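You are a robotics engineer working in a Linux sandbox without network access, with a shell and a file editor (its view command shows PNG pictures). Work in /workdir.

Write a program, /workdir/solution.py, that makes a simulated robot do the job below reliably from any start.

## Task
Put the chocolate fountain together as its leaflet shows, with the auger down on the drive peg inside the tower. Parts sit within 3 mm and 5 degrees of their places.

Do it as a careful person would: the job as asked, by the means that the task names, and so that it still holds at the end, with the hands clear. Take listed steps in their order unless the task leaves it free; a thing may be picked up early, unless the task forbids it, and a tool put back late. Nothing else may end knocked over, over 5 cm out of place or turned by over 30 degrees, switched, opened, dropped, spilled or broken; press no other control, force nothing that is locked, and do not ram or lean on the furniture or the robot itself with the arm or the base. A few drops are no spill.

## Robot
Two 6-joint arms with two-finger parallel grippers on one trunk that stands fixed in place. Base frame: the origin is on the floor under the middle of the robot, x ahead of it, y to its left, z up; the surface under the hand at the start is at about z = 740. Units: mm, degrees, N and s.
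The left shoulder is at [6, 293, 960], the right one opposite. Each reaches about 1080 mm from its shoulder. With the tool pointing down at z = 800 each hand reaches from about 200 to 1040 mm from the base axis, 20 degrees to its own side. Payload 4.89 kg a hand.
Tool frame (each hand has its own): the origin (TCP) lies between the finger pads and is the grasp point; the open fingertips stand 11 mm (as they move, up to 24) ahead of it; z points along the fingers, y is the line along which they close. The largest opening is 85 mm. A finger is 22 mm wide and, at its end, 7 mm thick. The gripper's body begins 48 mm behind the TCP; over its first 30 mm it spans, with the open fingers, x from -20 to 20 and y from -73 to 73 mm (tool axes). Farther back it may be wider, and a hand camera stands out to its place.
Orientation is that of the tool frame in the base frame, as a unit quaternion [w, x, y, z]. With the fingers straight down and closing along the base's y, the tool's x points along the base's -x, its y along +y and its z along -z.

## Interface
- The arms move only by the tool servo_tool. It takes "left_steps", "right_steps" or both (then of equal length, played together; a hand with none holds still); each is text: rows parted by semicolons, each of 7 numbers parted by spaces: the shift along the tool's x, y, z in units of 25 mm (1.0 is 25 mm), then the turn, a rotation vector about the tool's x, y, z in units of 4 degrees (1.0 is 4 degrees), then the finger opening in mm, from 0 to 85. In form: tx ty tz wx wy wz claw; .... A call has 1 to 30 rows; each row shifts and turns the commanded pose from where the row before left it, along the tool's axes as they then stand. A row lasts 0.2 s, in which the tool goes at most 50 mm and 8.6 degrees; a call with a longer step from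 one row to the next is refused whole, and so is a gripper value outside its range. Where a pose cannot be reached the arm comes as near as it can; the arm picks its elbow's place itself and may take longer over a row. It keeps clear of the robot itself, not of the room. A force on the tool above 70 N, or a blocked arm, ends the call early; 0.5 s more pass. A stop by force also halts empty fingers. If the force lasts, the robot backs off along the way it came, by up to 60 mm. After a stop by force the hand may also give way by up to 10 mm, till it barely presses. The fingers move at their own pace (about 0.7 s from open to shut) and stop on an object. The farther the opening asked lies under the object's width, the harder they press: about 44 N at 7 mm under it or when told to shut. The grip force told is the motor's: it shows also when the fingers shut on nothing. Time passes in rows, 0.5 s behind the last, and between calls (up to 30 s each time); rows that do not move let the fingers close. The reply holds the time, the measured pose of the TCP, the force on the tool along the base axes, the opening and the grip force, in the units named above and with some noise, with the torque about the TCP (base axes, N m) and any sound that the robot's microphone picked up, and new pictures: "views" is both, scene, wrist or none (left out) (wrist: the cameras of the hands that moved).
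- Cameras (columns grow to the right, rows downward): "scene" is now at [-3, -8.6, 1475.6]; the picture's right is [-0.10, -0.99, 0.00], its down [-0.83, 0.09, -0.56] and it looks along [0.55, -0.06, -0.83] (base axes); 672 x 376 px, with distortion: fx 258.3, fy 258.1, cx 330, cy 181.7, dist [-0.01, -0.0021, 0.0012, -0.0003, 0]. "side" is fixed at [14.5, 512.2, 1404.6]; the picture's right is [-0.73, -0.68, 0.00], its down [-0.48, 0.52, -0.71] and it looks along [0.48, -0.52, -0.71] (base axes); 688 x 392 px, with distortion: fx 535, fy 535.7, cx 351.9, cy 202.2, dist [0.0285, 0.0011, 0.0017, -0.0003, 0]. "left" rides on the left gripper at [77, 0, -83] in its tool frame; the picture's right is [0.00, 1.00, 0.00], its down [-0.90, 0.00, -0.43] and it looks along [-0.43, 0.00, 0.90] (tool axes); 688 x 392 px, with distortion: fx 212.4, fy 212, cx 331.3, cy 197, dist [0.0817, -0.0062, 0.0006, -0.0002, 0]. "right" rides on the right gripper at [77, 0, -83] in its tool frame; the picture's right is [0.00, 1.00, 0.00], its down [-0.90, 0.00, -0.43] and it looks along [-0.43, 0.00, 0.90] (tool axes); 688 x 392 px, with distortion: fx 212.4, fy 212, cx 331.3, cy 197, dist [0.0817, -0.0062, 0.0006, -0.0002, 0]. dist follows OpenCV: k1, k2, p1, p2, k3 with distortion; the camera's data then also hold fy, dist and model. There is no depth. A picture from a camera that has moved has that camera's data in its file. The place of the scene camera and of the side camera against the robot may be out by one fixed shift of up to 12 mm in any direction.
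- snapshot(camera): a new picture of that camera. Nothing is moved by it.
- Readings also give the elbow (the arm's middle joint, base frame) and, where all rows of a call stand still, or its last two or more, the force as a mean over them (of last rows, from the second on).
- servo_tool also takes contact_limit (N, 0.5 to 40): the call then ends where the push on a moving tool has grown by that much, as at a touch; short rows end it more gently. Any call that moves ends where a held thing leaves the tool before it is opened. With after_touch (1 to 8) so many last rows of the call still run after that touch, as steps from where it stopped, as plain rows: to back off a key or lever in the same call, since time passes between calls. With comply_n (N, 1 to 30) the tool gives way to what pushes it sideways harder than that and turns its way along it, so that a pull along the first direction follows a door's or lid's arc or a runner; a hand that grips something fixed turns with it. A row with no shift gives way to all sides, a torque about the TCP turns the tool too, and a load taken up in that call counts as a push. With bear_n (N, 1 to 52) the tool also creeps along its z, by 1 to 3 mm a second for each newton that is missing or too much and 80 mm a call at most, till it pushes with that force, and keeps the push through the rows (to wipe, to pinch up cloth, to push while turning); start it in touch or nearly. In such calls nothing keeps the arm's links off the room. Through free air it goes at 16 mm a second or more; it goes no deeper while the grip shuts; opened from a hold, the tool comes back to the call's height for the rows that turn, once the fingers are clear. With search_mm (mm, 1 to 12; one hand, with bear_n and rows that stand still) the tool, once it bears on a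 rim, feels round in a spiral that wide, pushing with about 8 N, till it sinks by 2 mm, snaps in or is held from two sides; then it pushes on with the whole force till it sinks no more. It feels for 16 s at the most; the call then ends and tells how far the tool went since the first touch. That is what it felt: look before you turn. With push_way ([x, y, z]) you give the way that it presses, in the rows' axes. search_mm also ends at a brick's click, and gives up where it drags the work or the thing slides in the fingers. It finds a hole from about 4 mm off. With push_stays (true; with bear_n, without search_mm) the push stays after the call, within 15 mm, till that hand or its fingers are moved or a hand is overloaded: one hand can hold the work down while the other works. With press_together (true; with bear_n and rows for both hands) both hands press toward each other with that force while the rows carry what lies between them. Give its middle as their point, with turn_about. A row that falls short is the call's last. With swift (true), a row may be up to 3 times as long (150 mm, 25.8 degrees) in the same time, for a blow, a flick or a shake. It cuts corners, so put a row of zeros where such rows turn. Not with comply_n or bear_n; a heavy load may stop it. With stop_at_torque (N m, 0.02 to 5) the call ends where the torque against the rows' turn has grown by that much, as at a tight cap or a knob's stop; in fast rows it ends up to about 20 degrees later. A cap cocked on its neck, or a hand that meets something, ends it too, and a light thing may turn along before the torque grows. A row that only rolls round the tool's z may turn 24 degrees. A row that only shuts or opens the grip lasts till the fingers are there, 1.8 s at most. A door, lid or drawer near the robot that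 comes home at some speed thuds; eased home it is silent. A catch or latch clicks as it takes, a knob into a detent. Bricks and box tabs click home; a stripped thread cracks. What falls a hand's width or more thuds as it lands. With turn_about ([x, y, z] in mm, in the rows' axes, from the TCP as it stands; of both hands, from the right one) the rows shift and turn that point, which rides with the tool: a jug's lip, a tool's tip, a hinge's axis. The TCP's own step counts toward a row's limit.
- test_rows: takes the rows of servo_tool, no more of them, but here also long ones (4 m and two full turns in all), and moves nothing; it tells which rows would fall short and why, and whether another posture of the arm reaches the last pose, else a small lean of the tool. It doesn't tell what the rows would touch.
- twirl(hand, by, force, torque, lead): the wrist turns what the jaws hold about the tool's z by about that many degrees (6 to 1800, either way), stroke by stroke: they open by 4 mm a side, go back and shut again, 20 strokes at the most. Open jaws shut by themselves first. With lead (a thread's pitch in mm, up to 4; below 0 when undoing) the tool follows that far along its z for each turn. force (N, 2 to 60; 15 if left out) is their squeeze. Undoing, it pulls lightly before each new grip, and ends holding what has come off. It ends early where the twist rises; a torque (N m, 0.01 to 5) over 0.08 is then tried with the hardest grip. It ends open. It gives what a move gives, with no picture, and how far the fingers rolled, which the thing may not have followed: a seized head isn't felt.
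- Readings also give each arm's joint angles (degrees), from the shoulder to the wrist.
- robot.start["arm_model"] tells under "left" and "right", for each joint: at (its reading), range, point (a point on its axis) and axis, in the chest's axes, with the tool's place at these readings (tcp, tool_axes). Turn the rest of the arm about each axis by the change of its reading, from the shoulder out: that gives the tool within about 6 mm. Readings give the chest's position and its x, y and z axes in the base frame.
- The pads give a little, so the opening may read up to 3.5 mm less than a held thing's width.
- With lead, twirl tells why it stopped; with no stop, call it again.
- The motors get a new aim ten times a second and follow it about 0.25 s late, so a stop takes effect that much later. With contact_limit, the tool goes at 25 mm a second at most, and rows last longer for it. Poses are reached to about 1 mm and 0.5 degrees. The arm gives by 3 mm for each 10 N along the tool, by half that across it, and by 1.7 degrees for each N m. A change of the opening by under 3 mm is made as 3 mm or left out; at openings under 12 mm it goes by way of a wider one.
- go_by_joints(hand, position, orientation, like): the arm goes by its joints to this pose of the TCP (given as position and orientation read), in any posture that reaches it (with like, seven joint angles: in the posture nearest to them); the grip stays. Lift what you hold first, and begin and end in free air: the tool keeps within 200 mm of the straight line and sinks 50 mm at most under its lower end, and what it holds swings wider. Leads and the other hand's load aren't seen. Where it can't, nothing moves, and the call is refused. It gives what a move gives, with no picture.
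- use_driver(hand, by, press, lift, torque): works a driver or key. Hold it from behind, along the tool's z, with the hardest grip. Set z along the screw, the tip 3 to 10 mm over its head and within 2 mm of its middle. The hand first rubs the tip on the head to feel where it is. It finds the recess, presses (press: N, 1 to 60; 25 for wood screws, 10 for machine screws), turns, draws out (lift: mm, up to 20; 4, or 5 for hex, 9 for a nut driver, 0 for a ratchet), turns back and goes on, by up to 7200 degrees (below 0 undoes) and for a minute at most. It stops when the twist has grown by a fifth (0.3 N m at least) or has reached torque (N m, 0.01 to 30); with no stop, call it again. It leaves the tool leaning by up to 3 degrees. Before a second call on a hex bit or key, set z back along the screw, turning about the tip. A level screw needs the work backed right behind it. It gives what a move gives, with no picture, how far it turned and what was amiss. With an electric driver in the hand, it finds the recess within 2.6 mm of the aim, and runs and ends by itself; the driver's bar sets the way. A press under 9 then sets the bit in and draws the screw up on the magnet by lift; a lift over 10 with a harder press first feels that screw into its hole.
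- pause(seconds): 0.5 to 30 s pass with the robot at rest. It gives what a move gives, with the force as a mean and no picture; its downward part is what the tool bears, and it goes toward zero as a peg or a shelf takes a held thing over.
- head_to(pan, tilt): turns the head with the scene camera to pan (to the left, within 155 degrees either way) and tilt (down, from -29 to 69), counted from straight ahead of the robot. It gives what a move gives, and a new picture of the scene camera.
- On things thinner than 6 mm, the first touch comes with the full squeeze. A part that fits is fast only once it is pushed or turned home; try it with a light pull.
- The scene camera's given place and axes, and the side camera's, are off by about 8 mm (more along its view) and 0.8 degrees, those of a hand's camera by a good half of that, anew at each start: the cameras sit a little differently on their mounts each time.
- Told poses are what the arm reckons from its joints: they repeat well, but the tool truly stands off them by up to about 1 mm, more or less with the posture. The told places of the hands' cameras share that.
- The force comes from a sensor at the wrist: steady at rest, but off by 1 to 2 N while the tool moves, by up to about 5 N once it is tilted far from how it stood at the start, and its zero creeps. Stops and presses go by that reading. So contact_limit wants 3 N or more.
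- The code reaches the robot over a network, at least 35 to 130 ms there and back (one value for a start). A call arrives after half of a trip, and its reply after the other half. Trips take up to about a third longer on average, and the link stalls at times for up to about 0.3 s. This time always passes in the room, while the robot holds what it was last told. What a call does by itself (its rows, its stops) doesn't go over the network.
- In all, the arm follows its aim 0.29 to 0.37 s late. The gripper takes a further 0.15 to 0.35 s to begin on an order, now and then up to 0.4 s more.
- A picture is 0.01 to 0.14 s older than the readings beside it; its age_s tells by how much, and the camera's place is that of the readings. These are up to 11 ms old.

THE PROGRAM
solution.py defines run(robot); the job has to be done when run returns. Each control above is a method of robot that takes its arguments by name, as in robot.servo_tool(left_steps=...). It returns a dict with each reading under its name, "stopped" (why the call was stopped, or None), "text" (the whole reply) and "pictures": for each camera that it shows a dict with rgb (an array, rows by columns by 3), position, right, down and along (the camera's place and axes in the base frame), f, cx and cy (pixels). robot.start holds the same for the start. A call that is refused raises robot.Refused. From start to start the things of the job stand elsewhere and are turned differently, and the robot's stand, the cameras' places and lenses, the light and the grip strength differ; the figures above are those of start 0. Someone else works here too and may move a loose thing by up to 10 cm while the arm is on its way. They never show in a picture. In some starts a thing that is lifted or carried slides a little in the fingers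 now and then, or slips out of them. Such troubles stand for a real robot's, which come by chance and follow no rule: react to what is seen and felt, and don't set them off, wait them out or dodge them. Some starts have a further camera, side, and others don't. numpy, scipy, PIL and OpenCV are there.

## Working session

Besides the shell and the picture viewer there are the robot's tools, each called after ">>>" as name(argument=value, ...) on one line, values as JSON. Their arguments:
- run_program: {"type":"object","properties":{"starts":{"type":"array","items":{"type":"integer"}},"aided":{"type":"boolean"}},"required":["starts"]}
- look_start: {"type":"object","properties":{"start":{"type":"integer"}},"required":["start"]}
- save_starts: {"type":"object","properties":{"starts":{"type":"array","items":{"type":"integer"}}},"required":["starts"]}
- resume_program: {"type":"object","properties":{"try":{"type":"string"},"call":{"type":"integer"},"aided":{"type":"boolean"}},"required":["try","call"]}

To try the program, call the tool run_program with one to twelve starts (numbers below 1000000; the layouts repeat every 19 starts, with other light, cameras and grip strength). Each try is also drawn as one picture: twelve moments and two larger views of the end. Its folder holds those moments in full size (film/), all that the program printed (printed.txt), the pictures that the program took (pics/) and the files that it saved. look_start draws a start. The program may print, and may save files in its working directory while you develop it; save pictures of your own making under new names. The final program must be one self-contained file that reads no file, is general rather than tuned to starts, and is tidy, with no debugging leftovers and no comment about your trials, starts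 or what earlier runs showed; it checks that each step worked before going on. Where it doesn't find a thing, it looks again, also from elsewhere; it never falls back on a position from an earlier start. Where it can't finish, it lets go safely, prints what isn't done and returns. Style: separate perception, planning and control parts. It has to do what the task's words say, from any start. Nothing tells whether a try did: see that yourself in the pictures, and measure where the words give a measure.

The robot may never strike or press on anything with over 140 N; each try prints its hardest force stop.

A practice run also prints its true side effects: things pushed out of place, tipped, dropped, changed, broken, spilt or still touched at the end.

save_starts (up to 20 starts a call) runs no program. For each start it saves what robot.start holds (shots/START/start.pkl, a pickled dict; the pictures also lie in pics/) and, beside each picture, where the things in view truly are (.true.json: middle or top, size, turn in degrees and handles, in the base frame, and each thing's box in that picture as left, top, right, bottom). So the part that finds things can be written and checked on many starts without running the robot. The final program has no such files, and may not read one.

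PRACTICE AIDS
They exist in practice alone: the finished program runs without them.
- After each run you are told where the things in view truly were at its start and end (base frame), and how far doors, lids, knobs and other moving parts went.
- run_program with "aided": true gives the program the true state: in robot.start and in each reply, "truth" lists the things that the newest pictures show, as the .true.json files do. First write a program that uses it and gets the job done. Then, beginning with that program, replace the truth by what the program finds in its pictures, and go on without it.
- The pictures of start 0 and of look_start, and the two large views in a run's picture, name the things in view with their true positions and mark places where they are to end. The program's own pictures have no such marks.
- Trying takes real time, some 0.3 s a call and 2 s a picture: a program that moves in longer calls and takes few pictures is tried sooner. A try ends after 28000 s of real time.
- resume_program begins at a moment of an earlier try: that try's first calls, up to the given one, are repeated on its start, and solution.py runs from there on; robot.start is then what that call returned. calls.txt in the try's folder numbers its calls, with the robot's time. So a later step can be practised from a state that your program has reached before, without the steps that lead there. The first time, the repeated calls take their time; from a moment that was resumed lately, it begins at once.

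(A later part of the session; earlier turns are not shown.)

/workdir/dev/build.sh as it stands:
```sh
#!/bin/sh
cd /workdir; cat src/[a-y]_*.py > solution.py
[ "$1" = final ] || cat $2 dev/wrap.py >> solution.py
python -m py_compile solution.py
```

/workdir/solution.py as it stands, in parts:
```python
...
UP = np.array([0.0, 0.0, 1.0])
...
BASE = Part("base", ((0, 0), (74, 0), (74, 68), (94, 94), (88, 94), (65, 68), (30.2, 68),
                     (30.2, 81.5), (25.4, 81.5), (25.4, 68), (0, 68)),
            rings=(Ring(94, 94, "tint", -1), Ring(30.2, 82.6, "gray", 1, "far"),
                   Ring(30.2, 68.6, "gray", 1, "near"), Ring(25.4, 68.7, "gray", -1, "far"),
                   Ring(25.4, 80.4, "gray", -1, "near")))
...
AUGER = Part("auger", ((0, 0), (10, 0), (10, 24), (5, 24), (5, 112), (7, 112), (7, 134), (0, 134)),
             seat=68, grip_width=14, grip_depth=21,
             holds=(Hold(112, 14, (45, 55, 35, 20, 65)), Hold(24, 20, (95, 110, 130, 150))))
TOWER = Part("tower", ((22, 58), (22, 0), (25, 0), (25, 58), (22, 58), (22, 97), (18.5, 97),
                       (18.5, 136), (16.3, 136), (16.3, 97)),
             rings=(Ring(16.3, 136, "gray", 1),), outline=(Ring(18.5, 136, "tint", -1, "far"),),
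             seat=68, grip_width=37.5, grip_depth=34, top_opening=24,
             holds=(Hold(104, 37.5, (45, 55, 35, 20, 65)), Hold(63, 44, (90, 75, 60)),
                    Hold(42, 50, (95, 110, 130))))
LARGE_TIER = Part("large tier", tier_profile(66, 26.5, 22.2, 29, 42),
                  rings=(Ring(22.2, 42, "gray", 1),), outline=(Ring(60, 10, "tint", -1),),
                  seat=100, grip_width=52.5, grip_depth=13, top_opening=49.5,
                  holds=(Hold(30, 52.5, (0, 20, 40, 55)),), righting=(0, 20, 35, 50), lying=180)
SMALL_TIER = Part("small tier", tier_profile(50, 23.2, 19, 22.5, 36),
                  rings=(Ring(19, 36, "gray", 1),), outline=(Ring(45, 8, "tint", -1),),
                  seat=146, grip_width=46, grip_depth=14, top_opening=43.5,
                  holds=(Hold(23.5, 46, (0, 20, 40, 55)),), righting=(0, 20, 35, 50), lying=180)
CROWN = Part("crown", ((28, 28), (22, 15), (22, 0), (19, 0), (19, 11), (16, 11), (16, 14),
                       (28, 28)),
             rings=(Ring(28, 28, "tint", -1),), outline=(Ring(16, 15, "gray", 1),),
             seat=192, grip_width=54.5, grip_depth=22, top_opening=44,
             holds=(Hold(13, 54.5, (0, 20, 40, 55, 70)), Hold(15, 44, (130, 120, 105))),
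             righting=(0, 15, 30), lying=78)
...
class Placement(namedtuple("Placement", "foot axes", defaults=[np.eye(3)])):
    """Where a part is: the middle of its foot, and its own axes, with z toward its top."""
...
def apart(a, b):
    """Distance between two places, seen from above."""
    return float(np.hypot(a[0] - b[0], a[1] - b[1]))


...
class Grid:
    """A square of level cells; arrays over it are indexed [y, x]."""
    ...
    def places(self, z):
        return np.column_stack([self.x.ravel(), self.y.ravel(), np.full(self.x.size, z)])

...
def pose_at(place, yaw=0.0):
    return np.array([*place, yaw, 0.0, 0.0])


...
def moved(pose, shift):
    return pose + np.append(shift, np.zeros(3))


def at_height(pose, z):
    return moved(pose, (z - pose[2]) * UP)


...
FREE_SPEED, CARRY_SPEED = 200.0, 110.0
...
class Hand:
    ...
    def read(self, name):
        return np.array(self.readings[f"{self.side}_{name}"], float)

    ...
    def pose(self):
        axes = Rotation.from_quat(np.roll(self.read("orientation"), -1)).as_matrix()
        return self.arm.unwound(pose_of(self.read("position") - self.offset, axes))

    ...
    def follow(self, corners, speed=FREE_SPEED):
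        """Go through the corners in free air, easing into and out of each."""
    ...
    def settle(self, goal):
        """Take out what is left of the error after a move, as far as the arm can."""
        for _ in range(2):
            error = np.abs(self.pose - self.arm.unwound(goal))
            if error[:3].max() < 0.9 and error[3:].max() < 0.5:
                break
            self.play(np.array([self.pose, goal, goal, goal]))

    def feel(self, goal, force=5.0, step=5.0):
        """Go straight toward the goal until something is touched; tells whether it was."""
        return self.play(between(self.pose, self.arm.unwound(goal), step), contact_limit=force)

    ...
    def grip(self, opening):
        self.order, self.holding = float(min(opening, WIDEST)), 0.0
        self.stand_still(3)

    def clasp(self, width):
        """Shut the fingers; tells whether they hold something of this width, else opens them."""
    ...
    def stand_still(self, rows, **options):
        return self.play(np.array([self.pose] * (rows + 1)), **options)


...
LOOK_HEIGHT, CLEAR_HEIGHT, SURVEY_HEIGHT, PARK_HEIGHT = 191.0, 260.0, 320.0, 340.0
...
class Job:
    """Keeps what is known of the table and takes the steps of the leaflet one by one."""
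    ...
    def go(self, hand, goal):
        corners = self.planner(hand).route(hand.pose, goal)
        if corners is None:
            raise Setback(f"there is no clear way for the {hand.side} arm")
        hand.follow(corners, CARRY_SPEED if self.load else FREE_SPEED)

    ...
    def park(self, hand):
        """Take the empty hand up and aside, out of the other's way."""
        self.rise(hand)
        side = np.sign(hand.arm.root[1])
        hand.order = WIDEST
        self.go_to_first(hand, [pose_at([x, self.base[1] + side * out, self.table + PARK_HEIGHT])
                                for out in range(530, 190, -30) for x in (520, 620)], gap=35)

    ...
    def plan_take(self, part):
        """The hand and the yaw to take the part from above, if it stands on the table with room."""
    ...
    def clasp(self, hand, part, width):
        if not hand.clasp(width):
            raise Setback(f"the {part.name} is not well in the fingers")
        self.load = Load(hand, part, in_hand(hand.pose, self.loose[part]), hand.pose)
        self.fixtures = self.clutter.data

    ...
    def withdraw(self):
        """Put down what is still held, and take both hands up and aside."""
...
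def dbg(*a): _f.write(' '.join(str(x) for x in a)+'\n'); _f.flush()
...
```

>>> run_program(starts=[210,211,212,213,214,215,216,217,218,224])

```text
start 210: the program ran to its end; ended at 369 s after 189 calls; force stops 0; side effects: none; picture: runs/028_start210/film.png
truly, at the start (base frame, mm): chocolate fountain base middle [581.0, -56.0, 787.0], turned 4.0 degrees; white auger middle [759.0, 12.0, 807.0], turned 169.0 degrees; fountain tower middle [734.0, -96.0, 808.0], turned -96.0 degrees; large fountain tier middle [537.0, 231.0, 761.0], turned -145.0 degrees; small fountain tier middle [647.0, -359.0, 758.0], turned -174.0 degrees; fountain crown middle [520.0, -214.0, 754.0], turned -21.0 degrees; drying peg middle [705.0, 120.0, 754.0], turned -90.0 degrees; brass thumb nut middle [585.0, 370.0, 756.0], turned 90.0 degrees; piston rod middle [675.0, 430.0, 838.0], turned -90.0 degrees; coil spring middle [675.0, 370.0, 765.0], turned -90.0 degrees; white parts board middle [630.0, 400.0, 765.0], turned -90.0 degrees; brass thumb nut middle [585.0, 430.0, 756.0], turned 90.0 degrees
truly, at the end (base frame, mm): chocolate fountain base middle [581.0, -56.0, 787.0], turned 4.0 degrees; white auger middle [581.0, -56.0, 875.0], turned 133.0 degrees; fountain tower middle [580.0, -56.0, 876.0], turned -81.0 degrees; large fountain tier middle [580.0, -56.0, 861.0], turned -176.0 degrees; small fountain tier middle [580.0, -57.0, 904.0], turned -144.0 degrees; fountain crown middle [581.0, -57.0, 946.0], turned -52.0 degrees; piston rod middle [675.0, 430.0, 838.0], turned -90.0 degrees; glaze depositor middle [605.0, 610.0, 842.0], turned -90.0 degrees; brass thumb nut middle [585.0, 430.0, 756.0], turned 90.0 degrees; brass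 thumb nut middle [585.0, 370.0, 756.0], turned 90.0 degrees; white parts board middle [630.0, 400.0, 765.0], turned -90.0 degrees; coil spring middle [675.0, 370.0, 765.0], turned -90.0 degrees
The fountain is put together.

start 211: the program ran to its end; ended at 379 s after 190 calls; force stops 0; side effects: none; picture: runs/028_start211/film.png
truly, at the start (base frame, mm): chocolate fountain base middle [578.0, -74.0, 787.0], turned -92.0 degrees; white auger middle [441.0, -1.0, 807.0], turned 54.0 degrees; fountain tower middle [730.0, -180.0, 808.0], turned 119.0 degrees; large fountain tier middle [529.0, 153.0, 761.0], turned -92.0 degrees; small fountain tier middle [526.0, -258.0, 758.0], turned -25.0 degrees; fountain crown middle [694.0, -313.0, 754.0], turned -92.0 degrees; drying peg middle [655.0, 120.0, 754.0], turned -90.0 degrees; brass thumb nut middle [535.0, 370.0, 756.0], turned 90.0 degrees; coil spring middle [625.0, 370.0, 765.0], turned -90.0 degrees; piston rod middle [625.0, 430.0, 838.0], turned -90.0 degrees; white parts board middle [580.0, 400.0, 765.0], turned -90.0 degrees; fountain leaflet middle [893.0, 47.0, 873.0], turned -87.0 degrees; brass thumb nut middle [535.0, 430.0, 756.0], turned 90.0 degrees
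truly, at the end (base frame, mm): chocolate fountain base middle [578.0, -74.0, 787.0], turned -92.0 degrees; white auger middle [578.0, -74.0, 875.0], turned 36.0 degrees; fountain tower middle [579.0, -73.0, 876.0], turned 118.0 degrees; large fountain tier middle [579.0, -74.0, 861.0], turned -107.0 degrees; small fountain tier middle [579.0, -74.0, 904.0], turned -25.0 degrees; fountain crown middle [579.0, -73.0, 946.0], turned -77.0 degrees; piston rod middle [625.0, 430.0, 838.0], turned -90.0 degrees; brass thumb nut middle [535.0, 430.0, 756.0], turned 90.0 degrees; glaze depositor middle [555.0, 610.0, 842.0], turned -90.0 degrees; brass thumb nut middle [535.0, 370.0, 756.0], turned 90.0 degrees; coil spring middle [625.0, 370.0, 765.0], turned -90.0 degrees; white parts board middle [580.0, 400.0, 765.0], turned -90.0 degrees
The fountain is put together.

start 212: the program ran to its end; ended at 619 s after 345 calls; force stops 0; side effects: none; picture: runs/028_start212/film.png
truly, at the start (base frame, mm): chocolate fountain base middle [625.0, 0.0, 787.0], turned -94.0 degrees; white auger middle [692.0, 279.0, 807.0], turned 168.0 degrees; fountain tower middle [479.0, 17.0, 808.0], turned -172.0 degrees; large fountain tier middle [523.0, 241.0, 761.0], turned -85.0 degrees; small fountain tier middle [624.0, -301.0, 758.0], turned -100.0 degrees; fountain crown middle [683.0, -161.0, 754.0], turned -63.0 degrees; drying peg middle [705.0, 170.0, 754.0], turned -90.0 degrees; brass thumb nut middle [585.0, 420.0, 756.0], turned 90.0 degrees; piston rod middle [675.0, 480.0, 838.0], turned -90.0 degrees; coil spring middle [675.0, 420.0, 765.0], turned -90.0 degrees; white parts board middle [630.0, 450.0, 765.0], turned -90.0 degrees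; brass thumb nut middle [585.0, 480.0, 756.0], turned 90.0 degrees
truly, at the end (base frame, mm): chocolate fountain base middle [625.0, 0.0, 787.0], turned -94.0 degrees; white auger middle [625.0, 0.0, 875.0], turned 154.0 degrees; fountain tower middle [625.0, 0.0, 876.0], turned -173.0 degrees; large fountain tier middle [625.0, 0.0, 861.0], turned -112.0 degrees; small fountain tier middle [626.0, 0.0, 904.0], turned -70.0 degrees; fountain crown middle [626.0, 0.0, 946.0], turned 19.0 degrees; piston rod middle [675.0, 480.0, 838.0], turned -90.0 degrees; glaze depositor middle [605.0, 660.0, 842.0], turned -90.0 degrees; brass thumb nut middle [585.0, 480.0, 756.0], turned 90.0 degrees; brass thumb nut middle [585.0, 420.0, 756.0], turned 90.0 degrees; white parts board middle [630.0, 450.0, 765.0], turned -90.0 degrees; coil spring middle [675.0, 420.0, 765.0], turned -90.0 degrees
Setback: the part slipped out of the fingers.
Setback: the part slipped out of the fingers.
Setback: the part slipped out of the fingers.
The fountain is put together.

start 213: the program ran to its end; ended at 375 s after 192 calls; force stops 0; side effects: none; picture: runs/028_start213/film.png
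truly, at the start (base frame, mm): chocolate fountain base middle [669.0, -51.0, 787.0], turned -87.0 degrees; white auger middle [843.0, 111.0, 807.0], turned 129.0 degrees; fountain tower middle [822.0, -56.0, 808.0], turned 170.0 degrees; large fountain tier middle [599.0, 237.0, 761.0], turned 174.0 degrees; small fountain tier middle [593.0, -286.0, 758.0], turned -175.0 degrees; fountain crown middle [745.0, -249.0, 754.0], turned -44.0 degrees; piston rod middle [725.0, 430.0, 838.0], turned -90.0 degrees; brass thumb nut middle [635.0, 370.0, 756.0], turned 90.0 degrees; coil spring middle [725.0, 370.0, 765.0], turned -90.0 degrees; drying peg middle [755.0, 120.0, 754.0], turned -90.0 degrees; white parts board middle [680.0, 400.0, 765.0], turned -90.0 degrees; brass thumb nut middle [635.0, 430.0, 756.0], turned 90.0 degrees
truly, at the end (base frame, mm): chocolate fountain base middle [669.0, -51.0, 787.0], turned -87.0 degrees; white auger middle [669.0, -51.0, 875.0], turned 159.0 degrees; fountain tower middle [669.0, -50.0, 876.0], turned -130.0 degrees; large fountain tier middle [669.0, -51.0, 861.0], turned 144.0 degrees; small fountain tier middle [669.0, -50.0, 904.0], turned -160.0 degrees; fountain crown middle [669.0, -50.0, 946.0], turned -30.0 degrees; piston rod middle [725.0, 430.0, 838.0], turned -90.0 degrees; brass thumb nut middle [635.0, 430.0, 756.0], turned 90.0 degrees; glaze depositor middle [655.0, 610.0, 842.0], turned -90.0 degrees; brass thumb nut middle [635.0, 370.0, 756.0], turned 90.0 degrees; white parts board middle [680.0, 400.0, 765.0], turned -90.0 degrees; coil spring middle [725.0, 370.0, 765.0], turned -90.0 degrees
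The fountain is put together.

start 214: the program ran to its end; ended at 752 s after 348 calls; force stops 0; side effects: none; picture: runs/028_start214/film.png
truly, at the start (base frame, mm): chocolate fountain base middle [583.0, -30.0, 787.0], turned -88.0 degrees; white auger middle [669.0, 207.0, 754.0], turned 51.0 degrees; fountain tower middle [691.0, -194.0, 808.0], turned -126.0 degrees; large fountain tier middle [550.0, 249.0, 761.0], turned -99.0 degrees; small fountain tier middle [512.0, -267.0, 758.0], turned -64.0 degrees; fountain crown middle [696.0, -343.0, 754.0], turned 128.0 degrees; drying peg middle [655.0, 120.0, 754.0], turned -90.0 degrees; fountain leaflet middle [883.0, 67.0, 873.0], turned -81.0 degrees; piston rod middle [625.0, 430.0, 838.0], turned -90.0 degrees; coil spring middle [625.0, 370.0, 765.0], turned -90.0 degrees; brass thumb nut middle [535.0, 370.0, 756.0], turned 90.0 degrees
truly, at the end (base frame, mm): chocolate fountain base middle [583.0, -30.0, 787.0], turned -88.0 degrees; white auger middle [583.0, -30.0, 875.0], turned 32.0 degrees; fountain tower middle [582.0, -30.0, 876.0], turned -114.0 degrees; large fountain tier middle [582.0, -29.0, 861.0], turned 140.0 degrees; small fountain tier middle [583.0, -30.0, 904.0], turned -34.0 degrees; fountain crown middle [582.0, -31.0, 946.0], turned 158.0 degrees; piston rod middle [625.0, 430.0, 838.0], turned -90.0 degrees; glaze depositor middle [555.0, 610.0, 842.0], turned -90.0 degrees; brass thumb nut middle [535.0, 430.0, 756.0], turned 90.0 degrees; brass thumb nut middle [535.0, 370.0, 756.0], turned 90.0 degrees; white parts board middle [580.0, 400.0, 765.0], turned -90.0 degrees; coil spring middle [625.0, 370.0, 765.0], turned -90.0 degrees
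Setback: the part slipped out of the fingers.
Setback: the crown is not where it was seen.
The fountain is put together.

start 215: the program ran to its end; ended at 555 s after 299 calls; force stops 0; side effects: none; picture: runs/028_start215/film.png
truly, at the start (base frame, mm): chocolate fountain base middle [441.0, 19.0, 787.0], turned -87.0 degrees; white auger middle [624.0, 68.0, 817.0], turned -135.0 degrees; fountain tower middle [529.0, -244.0, 808.0], turned 74.0 degrees; large fountain tier middle [409.0, 221.0, 761.0], turned -171.0 degrees; small fountain tier middle [400.0, -152.0, 758.0], turned 91.0 degrees; fountain crown middle [621.0, -127.0, 754.0], turned 74.0 degrees; drying peg middle [609.0, 43.0, 754.0], turned -94.0 degrees
truly, at the end (base frame, mm): chocolate fountain base middle [441.0, 19.0, 787.0], turned -87.0 degrees; white auger middle [441.0, 19.0, 875.0], turned -138.0 degrees; fountain tower middle [441.0, 19.0, 876.0], turned 108.0 degrees; large fountain tier middle [442.0, 19.0, 861.0], turned 177.0 degrees; small fountain tier middle [442.0, 19.0, 904.0], turned 61.0 degrees; fountain crown middle [442.0, 19.0, 946.0], turned 76.0 degrees; piston rod middle [525.0, 480.0, 838.0], turned -90.0 degrees; glaze depositor middle [455.0, 660.0, 842.0], turned -90.0 degrees; brass thumb nut middle [435.0, 480.0, 756.0], turned 90.0 degrees; coil spring middle [525.0, 420.0, 765.0], turned -90.0 degrees; white parts board middle [480.0, 450.0, 765.0], turned -90.0 degrees; brass thumb nut middle [435.0, 420.0, 756.0], turned 90.0 degrees; depositor leaflet middle [813.0, 660.0, 873.0], turned -90.0 degrees
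Setback: the part slipped out of the fingers.
Setback: the part slipped out of the fingers.
The fountain is put together.

start 216: the program ran to its end; ended at 369 s after 191 calls; force stops 0; side effects: none; picture: runs/028_start216/film.png
truly, at the start (base frame, mm): chocolate fountain base middle [492.0, 13.0, 787.0], turned -88.0 degrees; white auger middle [409.0, -124.0, 807.0], turned -17.0 degrees; fountain tower middle [612.0, -166.0, 808.0], turned -49.0 degrees; large fountain tier middle [409.0, 231.0, 761.0], turned -152.0 degrees; small fountain tier middle [413.0, -242.0, 758.0], turned -143.0 degrees; fountain crown middle [646.0, -65.0, 754.0], turned -33.0 degrees; drying peg middle [555.0, 170.0, 754.0], turned -90.0 degrees; fountain leaflet middle [829.0, -32.0, 873.0], turned -82.0 degrees; piston rod middle [525.0, 480.0, 838.0], turned -90.0 degrees; coil spring middle [525.0, 420.0, 765.0], turned -90.0 degrees; brass thumb nut middle [435.0, 420.0, 756.0], turned 90.0 degrees
truly, at the end (base frame, mm): chocolate fountain base middle [492.0, 13.0, 787.0], turned -88.0 degrees; white auger middle [492.0, 13.0, 875.0], turned -20.0 degrees; fountain tower middle [491.0, 13.0, 876.0], turned -35.0 degrees; large fountain tier middle [491.0, 13.0, 861.0], turned -174.0 degrees; small fountain tier middle [491.0, 13.0, 904.0], turned -113.0 degrees; fountain crown middle [491.0, 14.0, 946.0], turned -34.0 degrees; piston rod middle [525.0, 480.0, 838.0], turned -90.0 degrees; glaze depositor middle [455.0, 660.0, 842.0], turned -90.0 degrees; coil spring middle [525.0, 420.0, 765.0], turned -90.0 degrees; brass thumb nut middle [435.0, 480.0, 756.0], turned 90.0 degrees; white parts board middle [480.0, 450.0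, 765.0], turned -90.0 degrees; brass thumb nut middle [435.0, 420.0, 756.0], turned 90.0 degrees; depositor leaflet middle [813.0, 660.0, 873.0], turned -90.0 degrees
The fountain is put together.

start 217: the program ran to its end; ended at 374 s after 195 calls; force stops 0; side effects: none; picture: runs/028_start217/film.png
truly, at the start (base frame, mm): chocolate fountain base middle [571.0, -76.0, 787.0], turned -90.0 degrees; white auger middle [486.0, -223.0, 807.0], turned 85.0 degrees; fountain tower middle [749.0, -65.0, 808.0], turned -45.0 degrees; large fountain tier middle [487.0, 171.0, 761.0], turned -83.0 degrees; small fountain tier middle [706.0, -352.0, 758.0], turned 157.0 degrees; fountain crown middle [485.0, -316.0, 754.0], turned -152.0 degrees; drying peg middle [655.0, 70.0, 754.0], turned -90.0 degrees; piston rod middle [625.0, 380.0, 838.0], turned -90.0 degrees; brass thumb nut middle [535.0, 320.0, 756.0], turned 90.0 degrees; coil spring middle [625.0, 320.0, 765.0], turned -90.0 degrees; white parts board middle [580.0, 350.0, 765.0], turned -90.0 degrees; brass thumb nut middle [535.0, 380.0, 756.0], turned 90.0 degrees
truly, at the end (base frame, mm): chocolate fountain base middle [571.0, -76.0, 787.0], turned -90.0 degrees; white auger middle [571.0, -76.0, 875.0], turned 96.0 degrees; fountain tower middle [571.0, -76.0, 876.0], turned -60.0 degrees; large fountain tier middle [571.0, -76.0, 861.0], turned -102.0 degrees; small fountain tier middle [572.0, -75.0, 904.0], turned 173.0 degrees; fountain crown middle [571.0, -75.0, 946.0], turned -141.0 degrees; piston rod middle [625.0, 380.0, 838.0], turned -90.0 degrees; glaze depositor middle [555.0, 560.0, 842.0], turned -90.0 degrees; brass thumb nut middle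 [535.0, 380.0, 756.0], turned 90.0 degrees; brass thumb nut middle [535.0, 320.0, 756.0], turned 90.0 degrees; white parts board middle [580.0, 350.0, 765.0], turned -90.0 degrees; coil spring middle [625.0, 320.0, 765.0], turned -90.0 degrees; strainer disc middle [510.0, 750.0, 752.0], turned -90.0 degrees
The fountain is put together.

start 218: the program ran to its end; ended at 4831 s after 2046 calls; force stops 0; side effects: ftn crown on the floor; picture: runs/028_start218/film.png
truly, at the start (base frame, mm): chocolate fountain base middle [577.0, -2.0, 787.0], turned -15.0 degrees; white auger middle [755.0, 14.0, 807.0], turned 152.0 degrees; fountain tower middle [758.0, -164.0, 808.0], turned -45.0 degrees; large fountain tier middle [557.0, 227.0, 761.0], turned -30.0 degrees; small fountain tier middle [482.0, -264.0, 758.0], turned 49.0 degrees; fountain crown middle [608.0, -212.0, 754.0], turned -123.0 degrees; drying peg middle [705.0, 170.0, 754.0], turned -90.0 degrees
truly, at the end (base frame, mm): chocolate fountain base middle [577.0, -2.0, 787.0], turned -15.0 degrees; white auger middle [577.0, -2.0, 875.0], turned 113.0 degrees; fountain tower middle [577.0, -1.0, 876.0], turned -29.0 degrees; large fountain tier middle [576.0, -1.0, 861.0], turned -60.0 degrees; small fountain tier middle [577.0, -1.0, 904.0], turned 83.0 degrees; fountain crown middle [286.0, -323.0, 14.0], turned 87.0 degrees; piston rod middle [675.0, 480.0, 838.0], turned -90.0 degrees; glaze depositor middle [605.0, 660.0, 842.0], turned -90.0 degrees; brass thumb nut middle [585.0, 480.0, 756.0], turned 90.0 degrees; brass thumb nut middle [585.0, 420.0, 756.0], turned 90.0 degrees; white parts board middle [630.0, 450.0, 765.0], turned -90.0 degrees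; coil spring middle [675.0, 420.0, 765.0], turned -90.0 degrees
Setback: the part slipped out of the fingers.
Setback: the crown was not found.
Setback: the crown was not found.
Setback: the crown was not found.
Setback: the crown was not found.
Setback: the crown was not found.
Setback: the crown was not found.
Setback: the crown was not found.
Setback: the crown was not found.
Setback: the crown was not found.
Setback: the crown was not found.
Setback: the crown was not found.
Not done, still to be fitted: crown

start 224: the program ran to its end; ended at 671 s after 284 calls; force stops 0; side effects: none; picture: runs/028_start224/film.png
truly, at the start (base frame, mm): chocolate fountain base middle [586.0, -61.0, 787.0], turned -176.0 degrees; white auger middle [614.0, 36.0, 754.0], turned -118.0 degrees; fountain tower middle [606.0, -215.0, 808.0], turned -68.0 degrees; large fountain tier middle [371.0, 100.0, 761.0], turned 151.0 degrees; small fountain tier middle [451.0, -259.0, 758.0], turned 79.0 degrees; fountain crown middle [581.0, -347.0, 754.0], turned -3.0 degrees; drying peg middle [522.0, 127.0, 754.0], turned -76.0 degrees; piston rod middle [525.0, 430.0, 838.0], turned -90.0 degrees; coil spring middle [525.0, 370.0, 765.0], turned -90.0 degrees; fountain leaflet middle [838.0, -22.0, 873.0], turned -84.0 degrees; brass thumb nut middle [435.0, 370.0, 756.0], turned 90.0 degrees; white parts board middle [480.0, 400.0, 765.0], turned -90.0 degrees; brass thumb nut middle [435.0, 430.0, 756.0], turned 90.0 degrees
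truly, at the end (base frame, mm): chocolate fountain base middle [586.0, -61.0, 787.0], turned -176.0 degrees; white auger middle [586.0, -61.0, 875.0], turned 11.0 degrees; fountain tower middle [586.0, -61.0, 876.0], turned -8.0 degrees; large fountain tier middle [585.0, -61.0, 861.0], turned 152.0 degrees; small fountain tier middle [586.0, -61.0, 904.0], turned 110.0 degrees; fountain crown middle [586.0, -60.0, 946.0], turned 11.0 degrees; piston rod middle [525.0, 430.0, 838.0], turned -90.0 degrees; glaze depositor middle [455.0, 610.0, 842.0], turned -90.0 degrees; coil spring middle [525.0, 370.0, 765.0], turned -90.0 degrees; brass thumb nut middle [435.0, 430.0, 756.0], turned 90.0 degrees; white parts board middle [480.0, 400.0, 765.0], turned -90.0 degrees; brass thumb nut middle [435.0, 370.0, 756.0], turned 90.0 degrees; depositor leaflet middle [814.0, 610.0, 873.0], turned -90.0 degrees
The fountain is put together.
```

```bash
cd /workdir; grep -B3 'slipped' runs/028_start218/dbg.txt | cut -c1-170; cp solution.py dev/sol_028.py; cat > dev/squeeze.py <<'E'

# ---- experiment: how far does a part travel when it slips, with a full or a light squeeze?
import os as _os, random as _rd
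_rd.seed(_os.urandom(8))
_N={'chocolate fountain base':BASE,'white auger':AUGER,'fountain tower':TOWER,'large fountain tier':LARGE_TIER,'small fountain tier':SMALL_TIER,'fountain crown':CROWN}
def _exp(s):
    T={}
    def see(r):
        got=set()
        for t in r.get('truth',[]):
            if t['name'] in _N: T[_N[t['name']]]=(np.array(t['centre']),t['tilt']); got.add(_N[t['name']])
        return got
    see(s.robot.start); s.base=T[BASE][0]-47*UP; s.front=s.base[0]-200; s.wall=-560
    s.clutter=cKDTree(Grid((s.base[0]+600,0),250,20).places(900))
    s.withdraw()
    for part in (CROWN,TOWER):
      misses=0
      for k in range(9):
        got=see(s.robot.snapshot(camera='scene'))
        if part not in got or T[part][1]>5 or T[part][0][2]>745+part.height/2: break
        s.base[:2]=T[BASE][0][:2]
        s.loose={p:Placement(np.append(c[:2],740.)) for p,(c,t) in T.items() if p is not BASE}
        w=s.plan_take(part)
        if not w: break
        hand,yaw=w; foot=s.loose[part].foot; hand.order=part.take_opening
        light=_rd.random()<0.5
        try:
            s.go(hand,pose_at(foot+LOOK_HEIGHT*UP,yaw))
            see(s.robot.snapshot(camera=hand.side))
            if apart(T[part][0],foot)>3: s.park(hand); continue
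            g=pose_at(foot+part.grip_height*UP,yaw)
            hand.follow([g],80); hand.settle(g)
            if not hand.clasp(part.grip_width): s.park(hand); continue
            w0=hand.opening
            if light: hand.order=w0-1.0; hand.stand_still(4)
            dbg('HELD',part.name,light,w0,hand.opening,hand.read('gripper_force'))
            try:
                hand.feel(moved(g,35*UP),force=14)
                hand.follow([moved(g,236*UP)],CARRY_SPEED)
                hand.follow([moved(g,236*UP+[0,40,0]),moved(g,236*UP)],CARRY_SPEED)
                hand.follow([moved(g,6*UP)],CARRY_SPEED); hand.feel(moved(g,-1*UP))
                hand.grip(part.take_opening); hand.follow([at_height(g,1080)]); dbg('KEPT',part.name,light); misses+=1
            except Setback as e:
                z=hand.pose[2]-g[2]; st=(hand.opening,hand.read('gripper_force')); hand.holding=0
                s.robot.pause(seconds=3); s.park(hand)
                got=see(s.robot.snapshot(camera='scene'))
                dbg('FELL',part.name,'light' if light else 'full','z %.0f'%z,('d %.0f tilt %.0f'%(apart(T[part][0],foot),T[part][1])) if part in got else 'unseen',st,str(e)[-30:])
            s.park(hand)
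        except Setback as e: dbg('ERR',e); s.withdraw()
        if misses>=4: break
Job.run=_exp
E
dev/build.sh dev dev/squeeze.py
```

```text
175 t 331.1 clasp/clasp/grip r  [606.5, -211.1, 764.0] w 54.5 F [-0.1, 1.5, -0.2]    
176 t 333.5 fit/take/draw_out/feel r {'contact_limit': 14} [606.6, -211.2, 798.9] w 54.5 F [-0.1, 1.5, -1.6] [-0.19, 0.0, 0.01]   
177 t 336.5 fit/bring_over/go/follow r  [606.7, -211.4, 997.4] w 36.0 F [-0.4, 1.3, -1.2]   stopped in row 13 (right hand): the held thing left the tool 
PRINT Setback: the part slipped out of the fingers.
```

>>> run_program(starts=[201,205,212,215,218,207], aided=true)

```text
start 201: the program ran to its end; ended at 287 s after 141 calls; force stops 0; side effects: none; picture: runs/029_start201/film.png
truly, at the start (base frame, mm): chocolate fountain base middle [557.0, 17.0, 787.0], turned -86.0 degrees; white auger middle [717.0, -182.0, 807.0], turned -3.0 degrees; fountain tower middle [767.0, -54.0, 808.0], turned 1.0 degrees; large fountain tier middle [505.0, 272.0, 761.0], turned 117.0 degrees; small fountain tier middle [593.0, -258.0, 758.0], turned 30.0 degrees; fountain crown middle [516.0, -142.0, 754.0], turned 92.0 degrees; drying peg middle [655.0, 170.0, 754.0], turned -90.0 degrees; piston rod middle [625.0, 480.0, 838.0], turned -90.0 degrees; brass thumb nut middle [535.0, 420.0, 756.0], turned 90.0 degrees; coil spring middle [625.0, 420.0, 765.0], turned -90.0 degrees; white parts board middle [580.0, 450.0, 765.0], turned -90.0 degrees; brass thumb nut middle [535.0, 480.0, 756.0], turned 90.0 degrees
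truly, at the end (base frame, mm): chocolate fountain base middle [557.0, 17.0, 787.0], turned -86.0 degrees; white auger middle [717.0, -182.0, 807.0], turned -3.0 degrees; fountain tower middle [743.0, -80.0, 808.0], turned 3.0 degrees; large fountain tier middle [505.0, 272.0, 761.0], turned 117.0 degrees; small fountain tier middle [593.0, -258.0, 758.0], turned 30.0 degrees; fountain crown middle [515.0, -146.0, 754.0], turned 90.0 degrees; piston rod middle [625.0, 480.0, 838.0], turned -90.0 degrees; glaze depositor middle [555.0, 660.0, 842.0], turned -90.0 degrees; brass thumb nut middle [535.0, 480.0, 756.0], turned 90.0 degrees; brass thumb nut middle [535.0, 420.0, 756.0], turned 90.0 degrees; white parts board middle [580.0, 450.0, 765.0], turned -90.0 degrees; coil spring middle [625.0, 420.0, 765.0], turned -90.0 degrees

start 205: the program ran to its end; ended at 212 s after 109 calls; force stops 0; side effects: none; picture: runs/029_start205/film.png
truly, at the start (base frame, mm): chocolate fountain base middle [586.0, -61.0, 787.0], turned -176.0 degrees; white auger middle [614.0, 36.0, 754.0], turned -118.0 degrees; fountain tower middle [606.0, -215.0, 808.0], turned -68.0 degrees; large fountain tier middle [371.0, 100.0, 761.0], turned 151.0 degrees; small fountain tier middle [451.0, -259.0, 758.0], turned 79.0 degrees; fountain crown middle [581.0, -347.0, 754.0], turned -3.0 degrees; drying peg middle [522.0, 127.0, 754.0], turned -76.0 degrees; fountain leaflet middle [838.0, -22.0, 873.0], turned -84.0 degrees; coil spring middle [525.0, 370.0, 765.0], turned -90.0 degrees; piston rod middle [525.0, 430.0, 838.0], turned -90.0 degrees; brass thumb nut middle [435.0, 370.0, 756.0], turned 90.0 degrees; white parts board middle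 [480.0, 400.0, 765.0], turned -90.0 degrees
truly, at the end (base frame, mm): chocolate fountain base middle [586.0, -61.0, 787.0], turned -176.0 degrees; white auger middle [614.0, 36.0, 754.0], turned -118.0 degrees; fountain tower middle [597.0, -211.0, 808.0], turned -41.0 degrees; large fountain tier middle [371.0, 100.0, 761.0], turned 151.0 degrees; small fountain tier middle [451.0, -259.0, 758.0], turned 79.0 degrees; fountain crown middle [735.0, -537.0, 754.0], turned -164.0 degrees; piston rod middle [525.0, 430.0, 838.0], turned -90.0 degrees; glaze depositor middle [455.0, 610.0, 842.0], turned -90.0 degrees; coil spring middle [525.0, 370.0, 765.0], turned -90.0 degrees; brass thumb nut middle [435.0, 430.0, 756.0], turned 90.0 degrees; white parts board middle [480.0, 400.0, 765.0], turned -90.0 degrees; brass thumb nut middle [435.0, 370.0, 756.0], turned 90.0 degrees; depositor leaflet middle [814.0, 610.0, 873.0], turned -90.0 degrees

start 212: the program ran to its end; ended at 237 s after 109 calls; force stops 0; side effects: none; picture: runs/029_start212/film.png
truly, at the start (base frame, mm): chocolate fountain base middle [625.0, 0.0, 787.0], turned -94.0 degrees; white auger middle [692.0, 279.0, 807.0], turned 168.0 degrees; fountain tower middle [479.0, 17.0, 808.0], turned -172.0 degrees; large fountain tier middle [523.0, 241.0, 761.0], turned -85.0 degrees; small fountain tier middle [624.0, -301.0, 758.0], turned -100.0 degrees; fountain crown middle [683.0, -161.0, 754.0], turned -63.0 degrees; drying peg middle [705.0, 170.0, 754.0], turned -90.0 degrees; brass thumb nut middle [585.0, 420.0, 756.0], turned 90.0 degrees; piston rod middle [675.0, 480.0, 838.0], turned -90.0 degrees; coil spring middle [675.0, 420.0, 765.0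], turned -90.0 degrees; white parts board middle [630.0, 450.0, 765.0], turned -90.0 degrees; brass thumb nut middle [585.0, 480.0, 756.0], turned 90.0 degrees
truly, at the end (base frame, mm): chocolate fountain base middle [625.0, 0.0, 787.0], turned -94.0 degrees; white auger middle [692.0, 279.0, 807.0], turned 168.0 degrees; fountain tower middle [476.0, 17.0, 808.0], turned -176.0 degrees; large fountain tier middle [523.0, 241.0, 761.0], turned -85.0 degrees; small fountain tier middle [624.0, -301.0, 758.0], turned -100.0 degrees; fountain crown middle [696.0, -76.0, 754.0], turned -51.0 degrees; piston rod middle [675.0, 480.0, 838.0], turned -90.0 degrees; glaze depositor middle [605.0, 660.0, 842.0], turned -90.0 degrees; brass thumb nut middle [585.0, 480.0, 756.0], turned 90.0 degrees; brass thumb nut middle [585.0, 420.0, 756.0], turned 90.0 degrees; white parts board middle [630.0, 450.0, 765.0], turned -90.0 degrees; coil spring middle [675.0, 420.0, 765.0], turned -90.0 degrees

start 215: the program ran to its end; ended at 321 s after 160 calls; force stops 0; side effects: none; picture: runs/029_start215/film.png
truly, at the start (base frame, mm): chocolate fountain base middle [441.0, 19.0, 787.0], turned -87.0 degrees; white auger middle [624.0, 68.0, 817.0], turned -135.0 degrees; fountain tower middle [529.0, -244.0, 808.0], turned 74.0 degrees; large fountain tier middle [409.0, 221.0, 761.0], turned -171.0 degrees; small fountain tier middle [400.0, -152.0, 758.0], turned 91.0 degrees; fountain crown middle [621.0, -127.0, 754.0], turned 74.0 degrees; drying peg middle [609.0, 43.0, 754.0], turned -94.0 degrees
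truly, at the end (base frame, mm): chocolate fountain base middle [441.0, 19.0, 787.0], turned -87.0 degrees; white auger middle [624.0, 68.0, 817.0], turned -135.0 degrees; fountain tower middle [524.0, -254.0, 808.0], turned 78.0 degrees; large fountain tier middle [409.0, 221.0, 761.0], turned -171.0 degrees; small fountain tier middle [400.0, -152.0, 758.0], turned 91.0 degrees; fountain crown middle [719.0, -84.0, 754.0], turned -119.0 degrees; piston rod middle [525.0, 480.0, 838.0], turned -90.0 degrees; glaze depositor middle [455.0, 660.0, 842.0], turned -90.0 degrees; brass thumb nut middle [435.0, 480.0, 756.0], turned 90.0 degrees; coil spring middle [525.0, 420.0, 765.0], turned -90.0 degrees; white parts board middle [480.0, 450.0, 765.0], turned -90.0 degrees; brass thumb nut middle [435.0, 420.0, 756.0], turned 90.0 degrees; depositor leaflet middle [813.0, 660.0, 873.0], turned -90.0 degrees

start 218: the program ran to its end; ended at 306 s after 150 calls; force stops 0; side effects: none; picture: runs/029_start218/film.png
truly, at the start (base frame, mm): chocolate fountain base middle [577.0, -2.0, 787.0], turned -15.0 degrees; white auger middle [755.0, 14.0, 807.0], turned 152.0 degrees; fountain tower middle [758.0, -164.0, 808.0], turned -45.0 degrees; large fountain tier middle [557.0, 227.0, 761.0], turned -30.0 degrees; small fountain tier middle [482.0, -264.0, 758.0], turned 49.0 degrees; fountain crown middle [608.0, -212.0, 754.0], turned -123.0 degrees; drying peg middle [705.0, 170.0, 754.0], turned -90.0 degrees
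truly, at the end (base frame, mm): chocolate fountain base middle [577.0, -2.0, 787.0], turned -15.0 degrees; white auger middle [755.0, 14.0, 807.0], turned 152.0 degrees; fountain tower middle [756.0, -165.0, 808.0], turned -41.0 degrees; large fountain tier middle [557.0, 227.0, 761.0], turned -30.0 degrees; small fountain tier middle [482.0, -264.0, 758.0], turned 49.0 degrees; fountain crown middle [658.0, -185.0, 754.0], turned 100.0 degrees; piston rod middle [675.0, 480.0, 838.0], turned -90.0 degrees; glaze depositor middle [605.0, 660.0, 842.0], turned -90.0 degrees; brass thumb nut middle [585.0, 480.0, 756.0], turned 90.0 degrees; brass thumb nut middle [585.0, 420.0, 756.0], turned 90.0 degrees; white parts board middle [630.0, 450.0, 765.0], turned -90.0 degrees; coil spring middle [675.0, 420.0, 765.0], turned -90.0 degrees

start 207: the program ran to its end; ended at 162 s after 85 calls; force stops 0; side effects: none; picture: runs/029_start207/film.png
truly, at the start (base frame, mm): chocolate fountain base middle [577.0, -10.0, 787.0], turned 0.0 degrees; white auger middle [780.0, 256.0, 807.0], turned 64.0 degrees; fountain tower middle [641.0, -296.0, 808.0], turned -150.0 degrees; large fountain tier middle [550.0, 195.0, 761.0], turned 119.0 degrees; small fountain tier middle [528.0, -213.0, 758.0], turned -99.0 degrees; fountain crown middle [780.0, -202.0, 754.0], turned 107.0 degrees; drying peg middle [705.0, 170.0, 754.0], turned -90.0 degrees; brass thumb nut middle [585.0, 420.0, 756.0], turned 90.0 degrees; coil spring middle [675.0, 420.0, 765.0], turned -90.0 degrees; piston rod middle [675.0, 480.0, 838.0], turned -90.0 degrees; white parts board middle [630.0, 450.0, 765.0], turned -90.0 degrees; brass thumb nut middle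 [585.0, 480.0, 756.0], turned 90.0 degrees
truly, at the end (base frame, mm): chocolate fountain base middle [577.0, -10.0, 787.0], turned 0.0 degrees; white auger middle [780.0, 256.0, 807.0], turned 64.0 degrees; fountain tower middle [637.0, -253.0, 808.0], turned -146.0 degrees; large fountain tier middle [550.0, 195.0, 761.0], turned 119.0 degrees; small fountain tier middle [528.0, -213.0, 758.0], turned -99.0 degrees; fountain crown middle [784.0, 49.0, 765.0], turned 151.0 degrees; piston rod middle [675.0, 480.0, 838.0], turned -90.0 degrees; brass thumb nut middle [585.0, 480.0, 756.0], turned 90.0 degrees; glaze depositor middle [605.0, 660.0, 842.0], turned -90.0 degrees; brass thumb nut middle [585.0, 420.0, 756.0], turned 90.0 degrees; white parts board middle [630.0, 450.0, 765.0], turned -90.0 degrees; coil spring middle [675.0, 420.0, 765.0], turned -90.0 degrees
```

```bash
cd /workdir; for r in runs/029_*; do echo $r; grep 'FELL\|ERR\|Error' $r/dbg.txt; grep KEPT $r/dbg.txt | sort | uniq -c; done; grep -h HELD runs/029_*/dbg.txt | sort | awk 'NR%5==1'
```

```text
runs/029_start201
ERR stopped in row 4 (right hand): the held thing left the tool; the commanded pose is now the measured one
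ERR the right arm fell short
      1 KEPT crown False
      3 KEPT crown True
      1 KEPT tower False
      3 KEPT tower True
runs/029_start205
FELL crown full z 125 d 245 tilt 0 (39.5, array(2.)) art slipped out of the fingers
ERR the right arm fell short
FELL tower full z 35 d 1 tilt 0 (27.3, array(0.)) art slipped out of the fingers
FELL tower full z 227 d 1 tilt 0 (0.0, array(26.5)) art slipped out of the fingers
      4 KEPT tower True
runs/029_start207
FELL tower full z 235 d 42 tilt 0 (9.6, array(1.8)) art slipped out of the fingers
      1 KEPT crown True
      4 KEPT tower True
runs/029_start212
FELL crown full z 216 d 87 tilt 0 (0.0, array(18.)) art slipped out of the fingers
      3 KEPT crown False
      3 KEPT tower False
      1 KEPT tower True
runs/029_start215
FELL crown full z 236 d 107 tilt 0 (43.2, array(0.9)) art slipped out of the fingers
FELL tower full z 188 d 0 tilt 0 (0.0, array(24.7)) art slipped out of the fingers
FELL tower full z 112 d 2 tilt 0 (0.0, array(34.8)) art slipped out of the fingers
ERR the right arm fell short
      3 KEPT crown False
      1 KEPT crown True
      4 KEPT tower False
runs/029_start218
FELL crown full z 36 d 14 tilt 0 (42.5, array(1.3)) art slipped out of the fingers
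FELL crown full z 167 d 49 tilt 0 (32.0, array(1.6)) art slipped out of the fingers
      1 KEPT crown False
      3 KEPT crown True
      1 KEPT tower False
      3 KEPT tower True
HELD crown False 53.6 53.6 35.6
HELD crown False 54.0 54.0 32.4
HELD crown False 55.2 55.2 36.8
HELD crown True 54.0 54.0 0.8
HELD crown True 55.7 55.7 1.5
HELD tower False 37.1 37.1 43.0
HELD tower False 37.2 37.2 44.3
HELD tower False 38.0 38.0 32.6
HELD tower True 37.2 37.2 4.0
HELD tower True 37.2 37.2 5.0
HELD tower True 37.7 37.7 2.1
```

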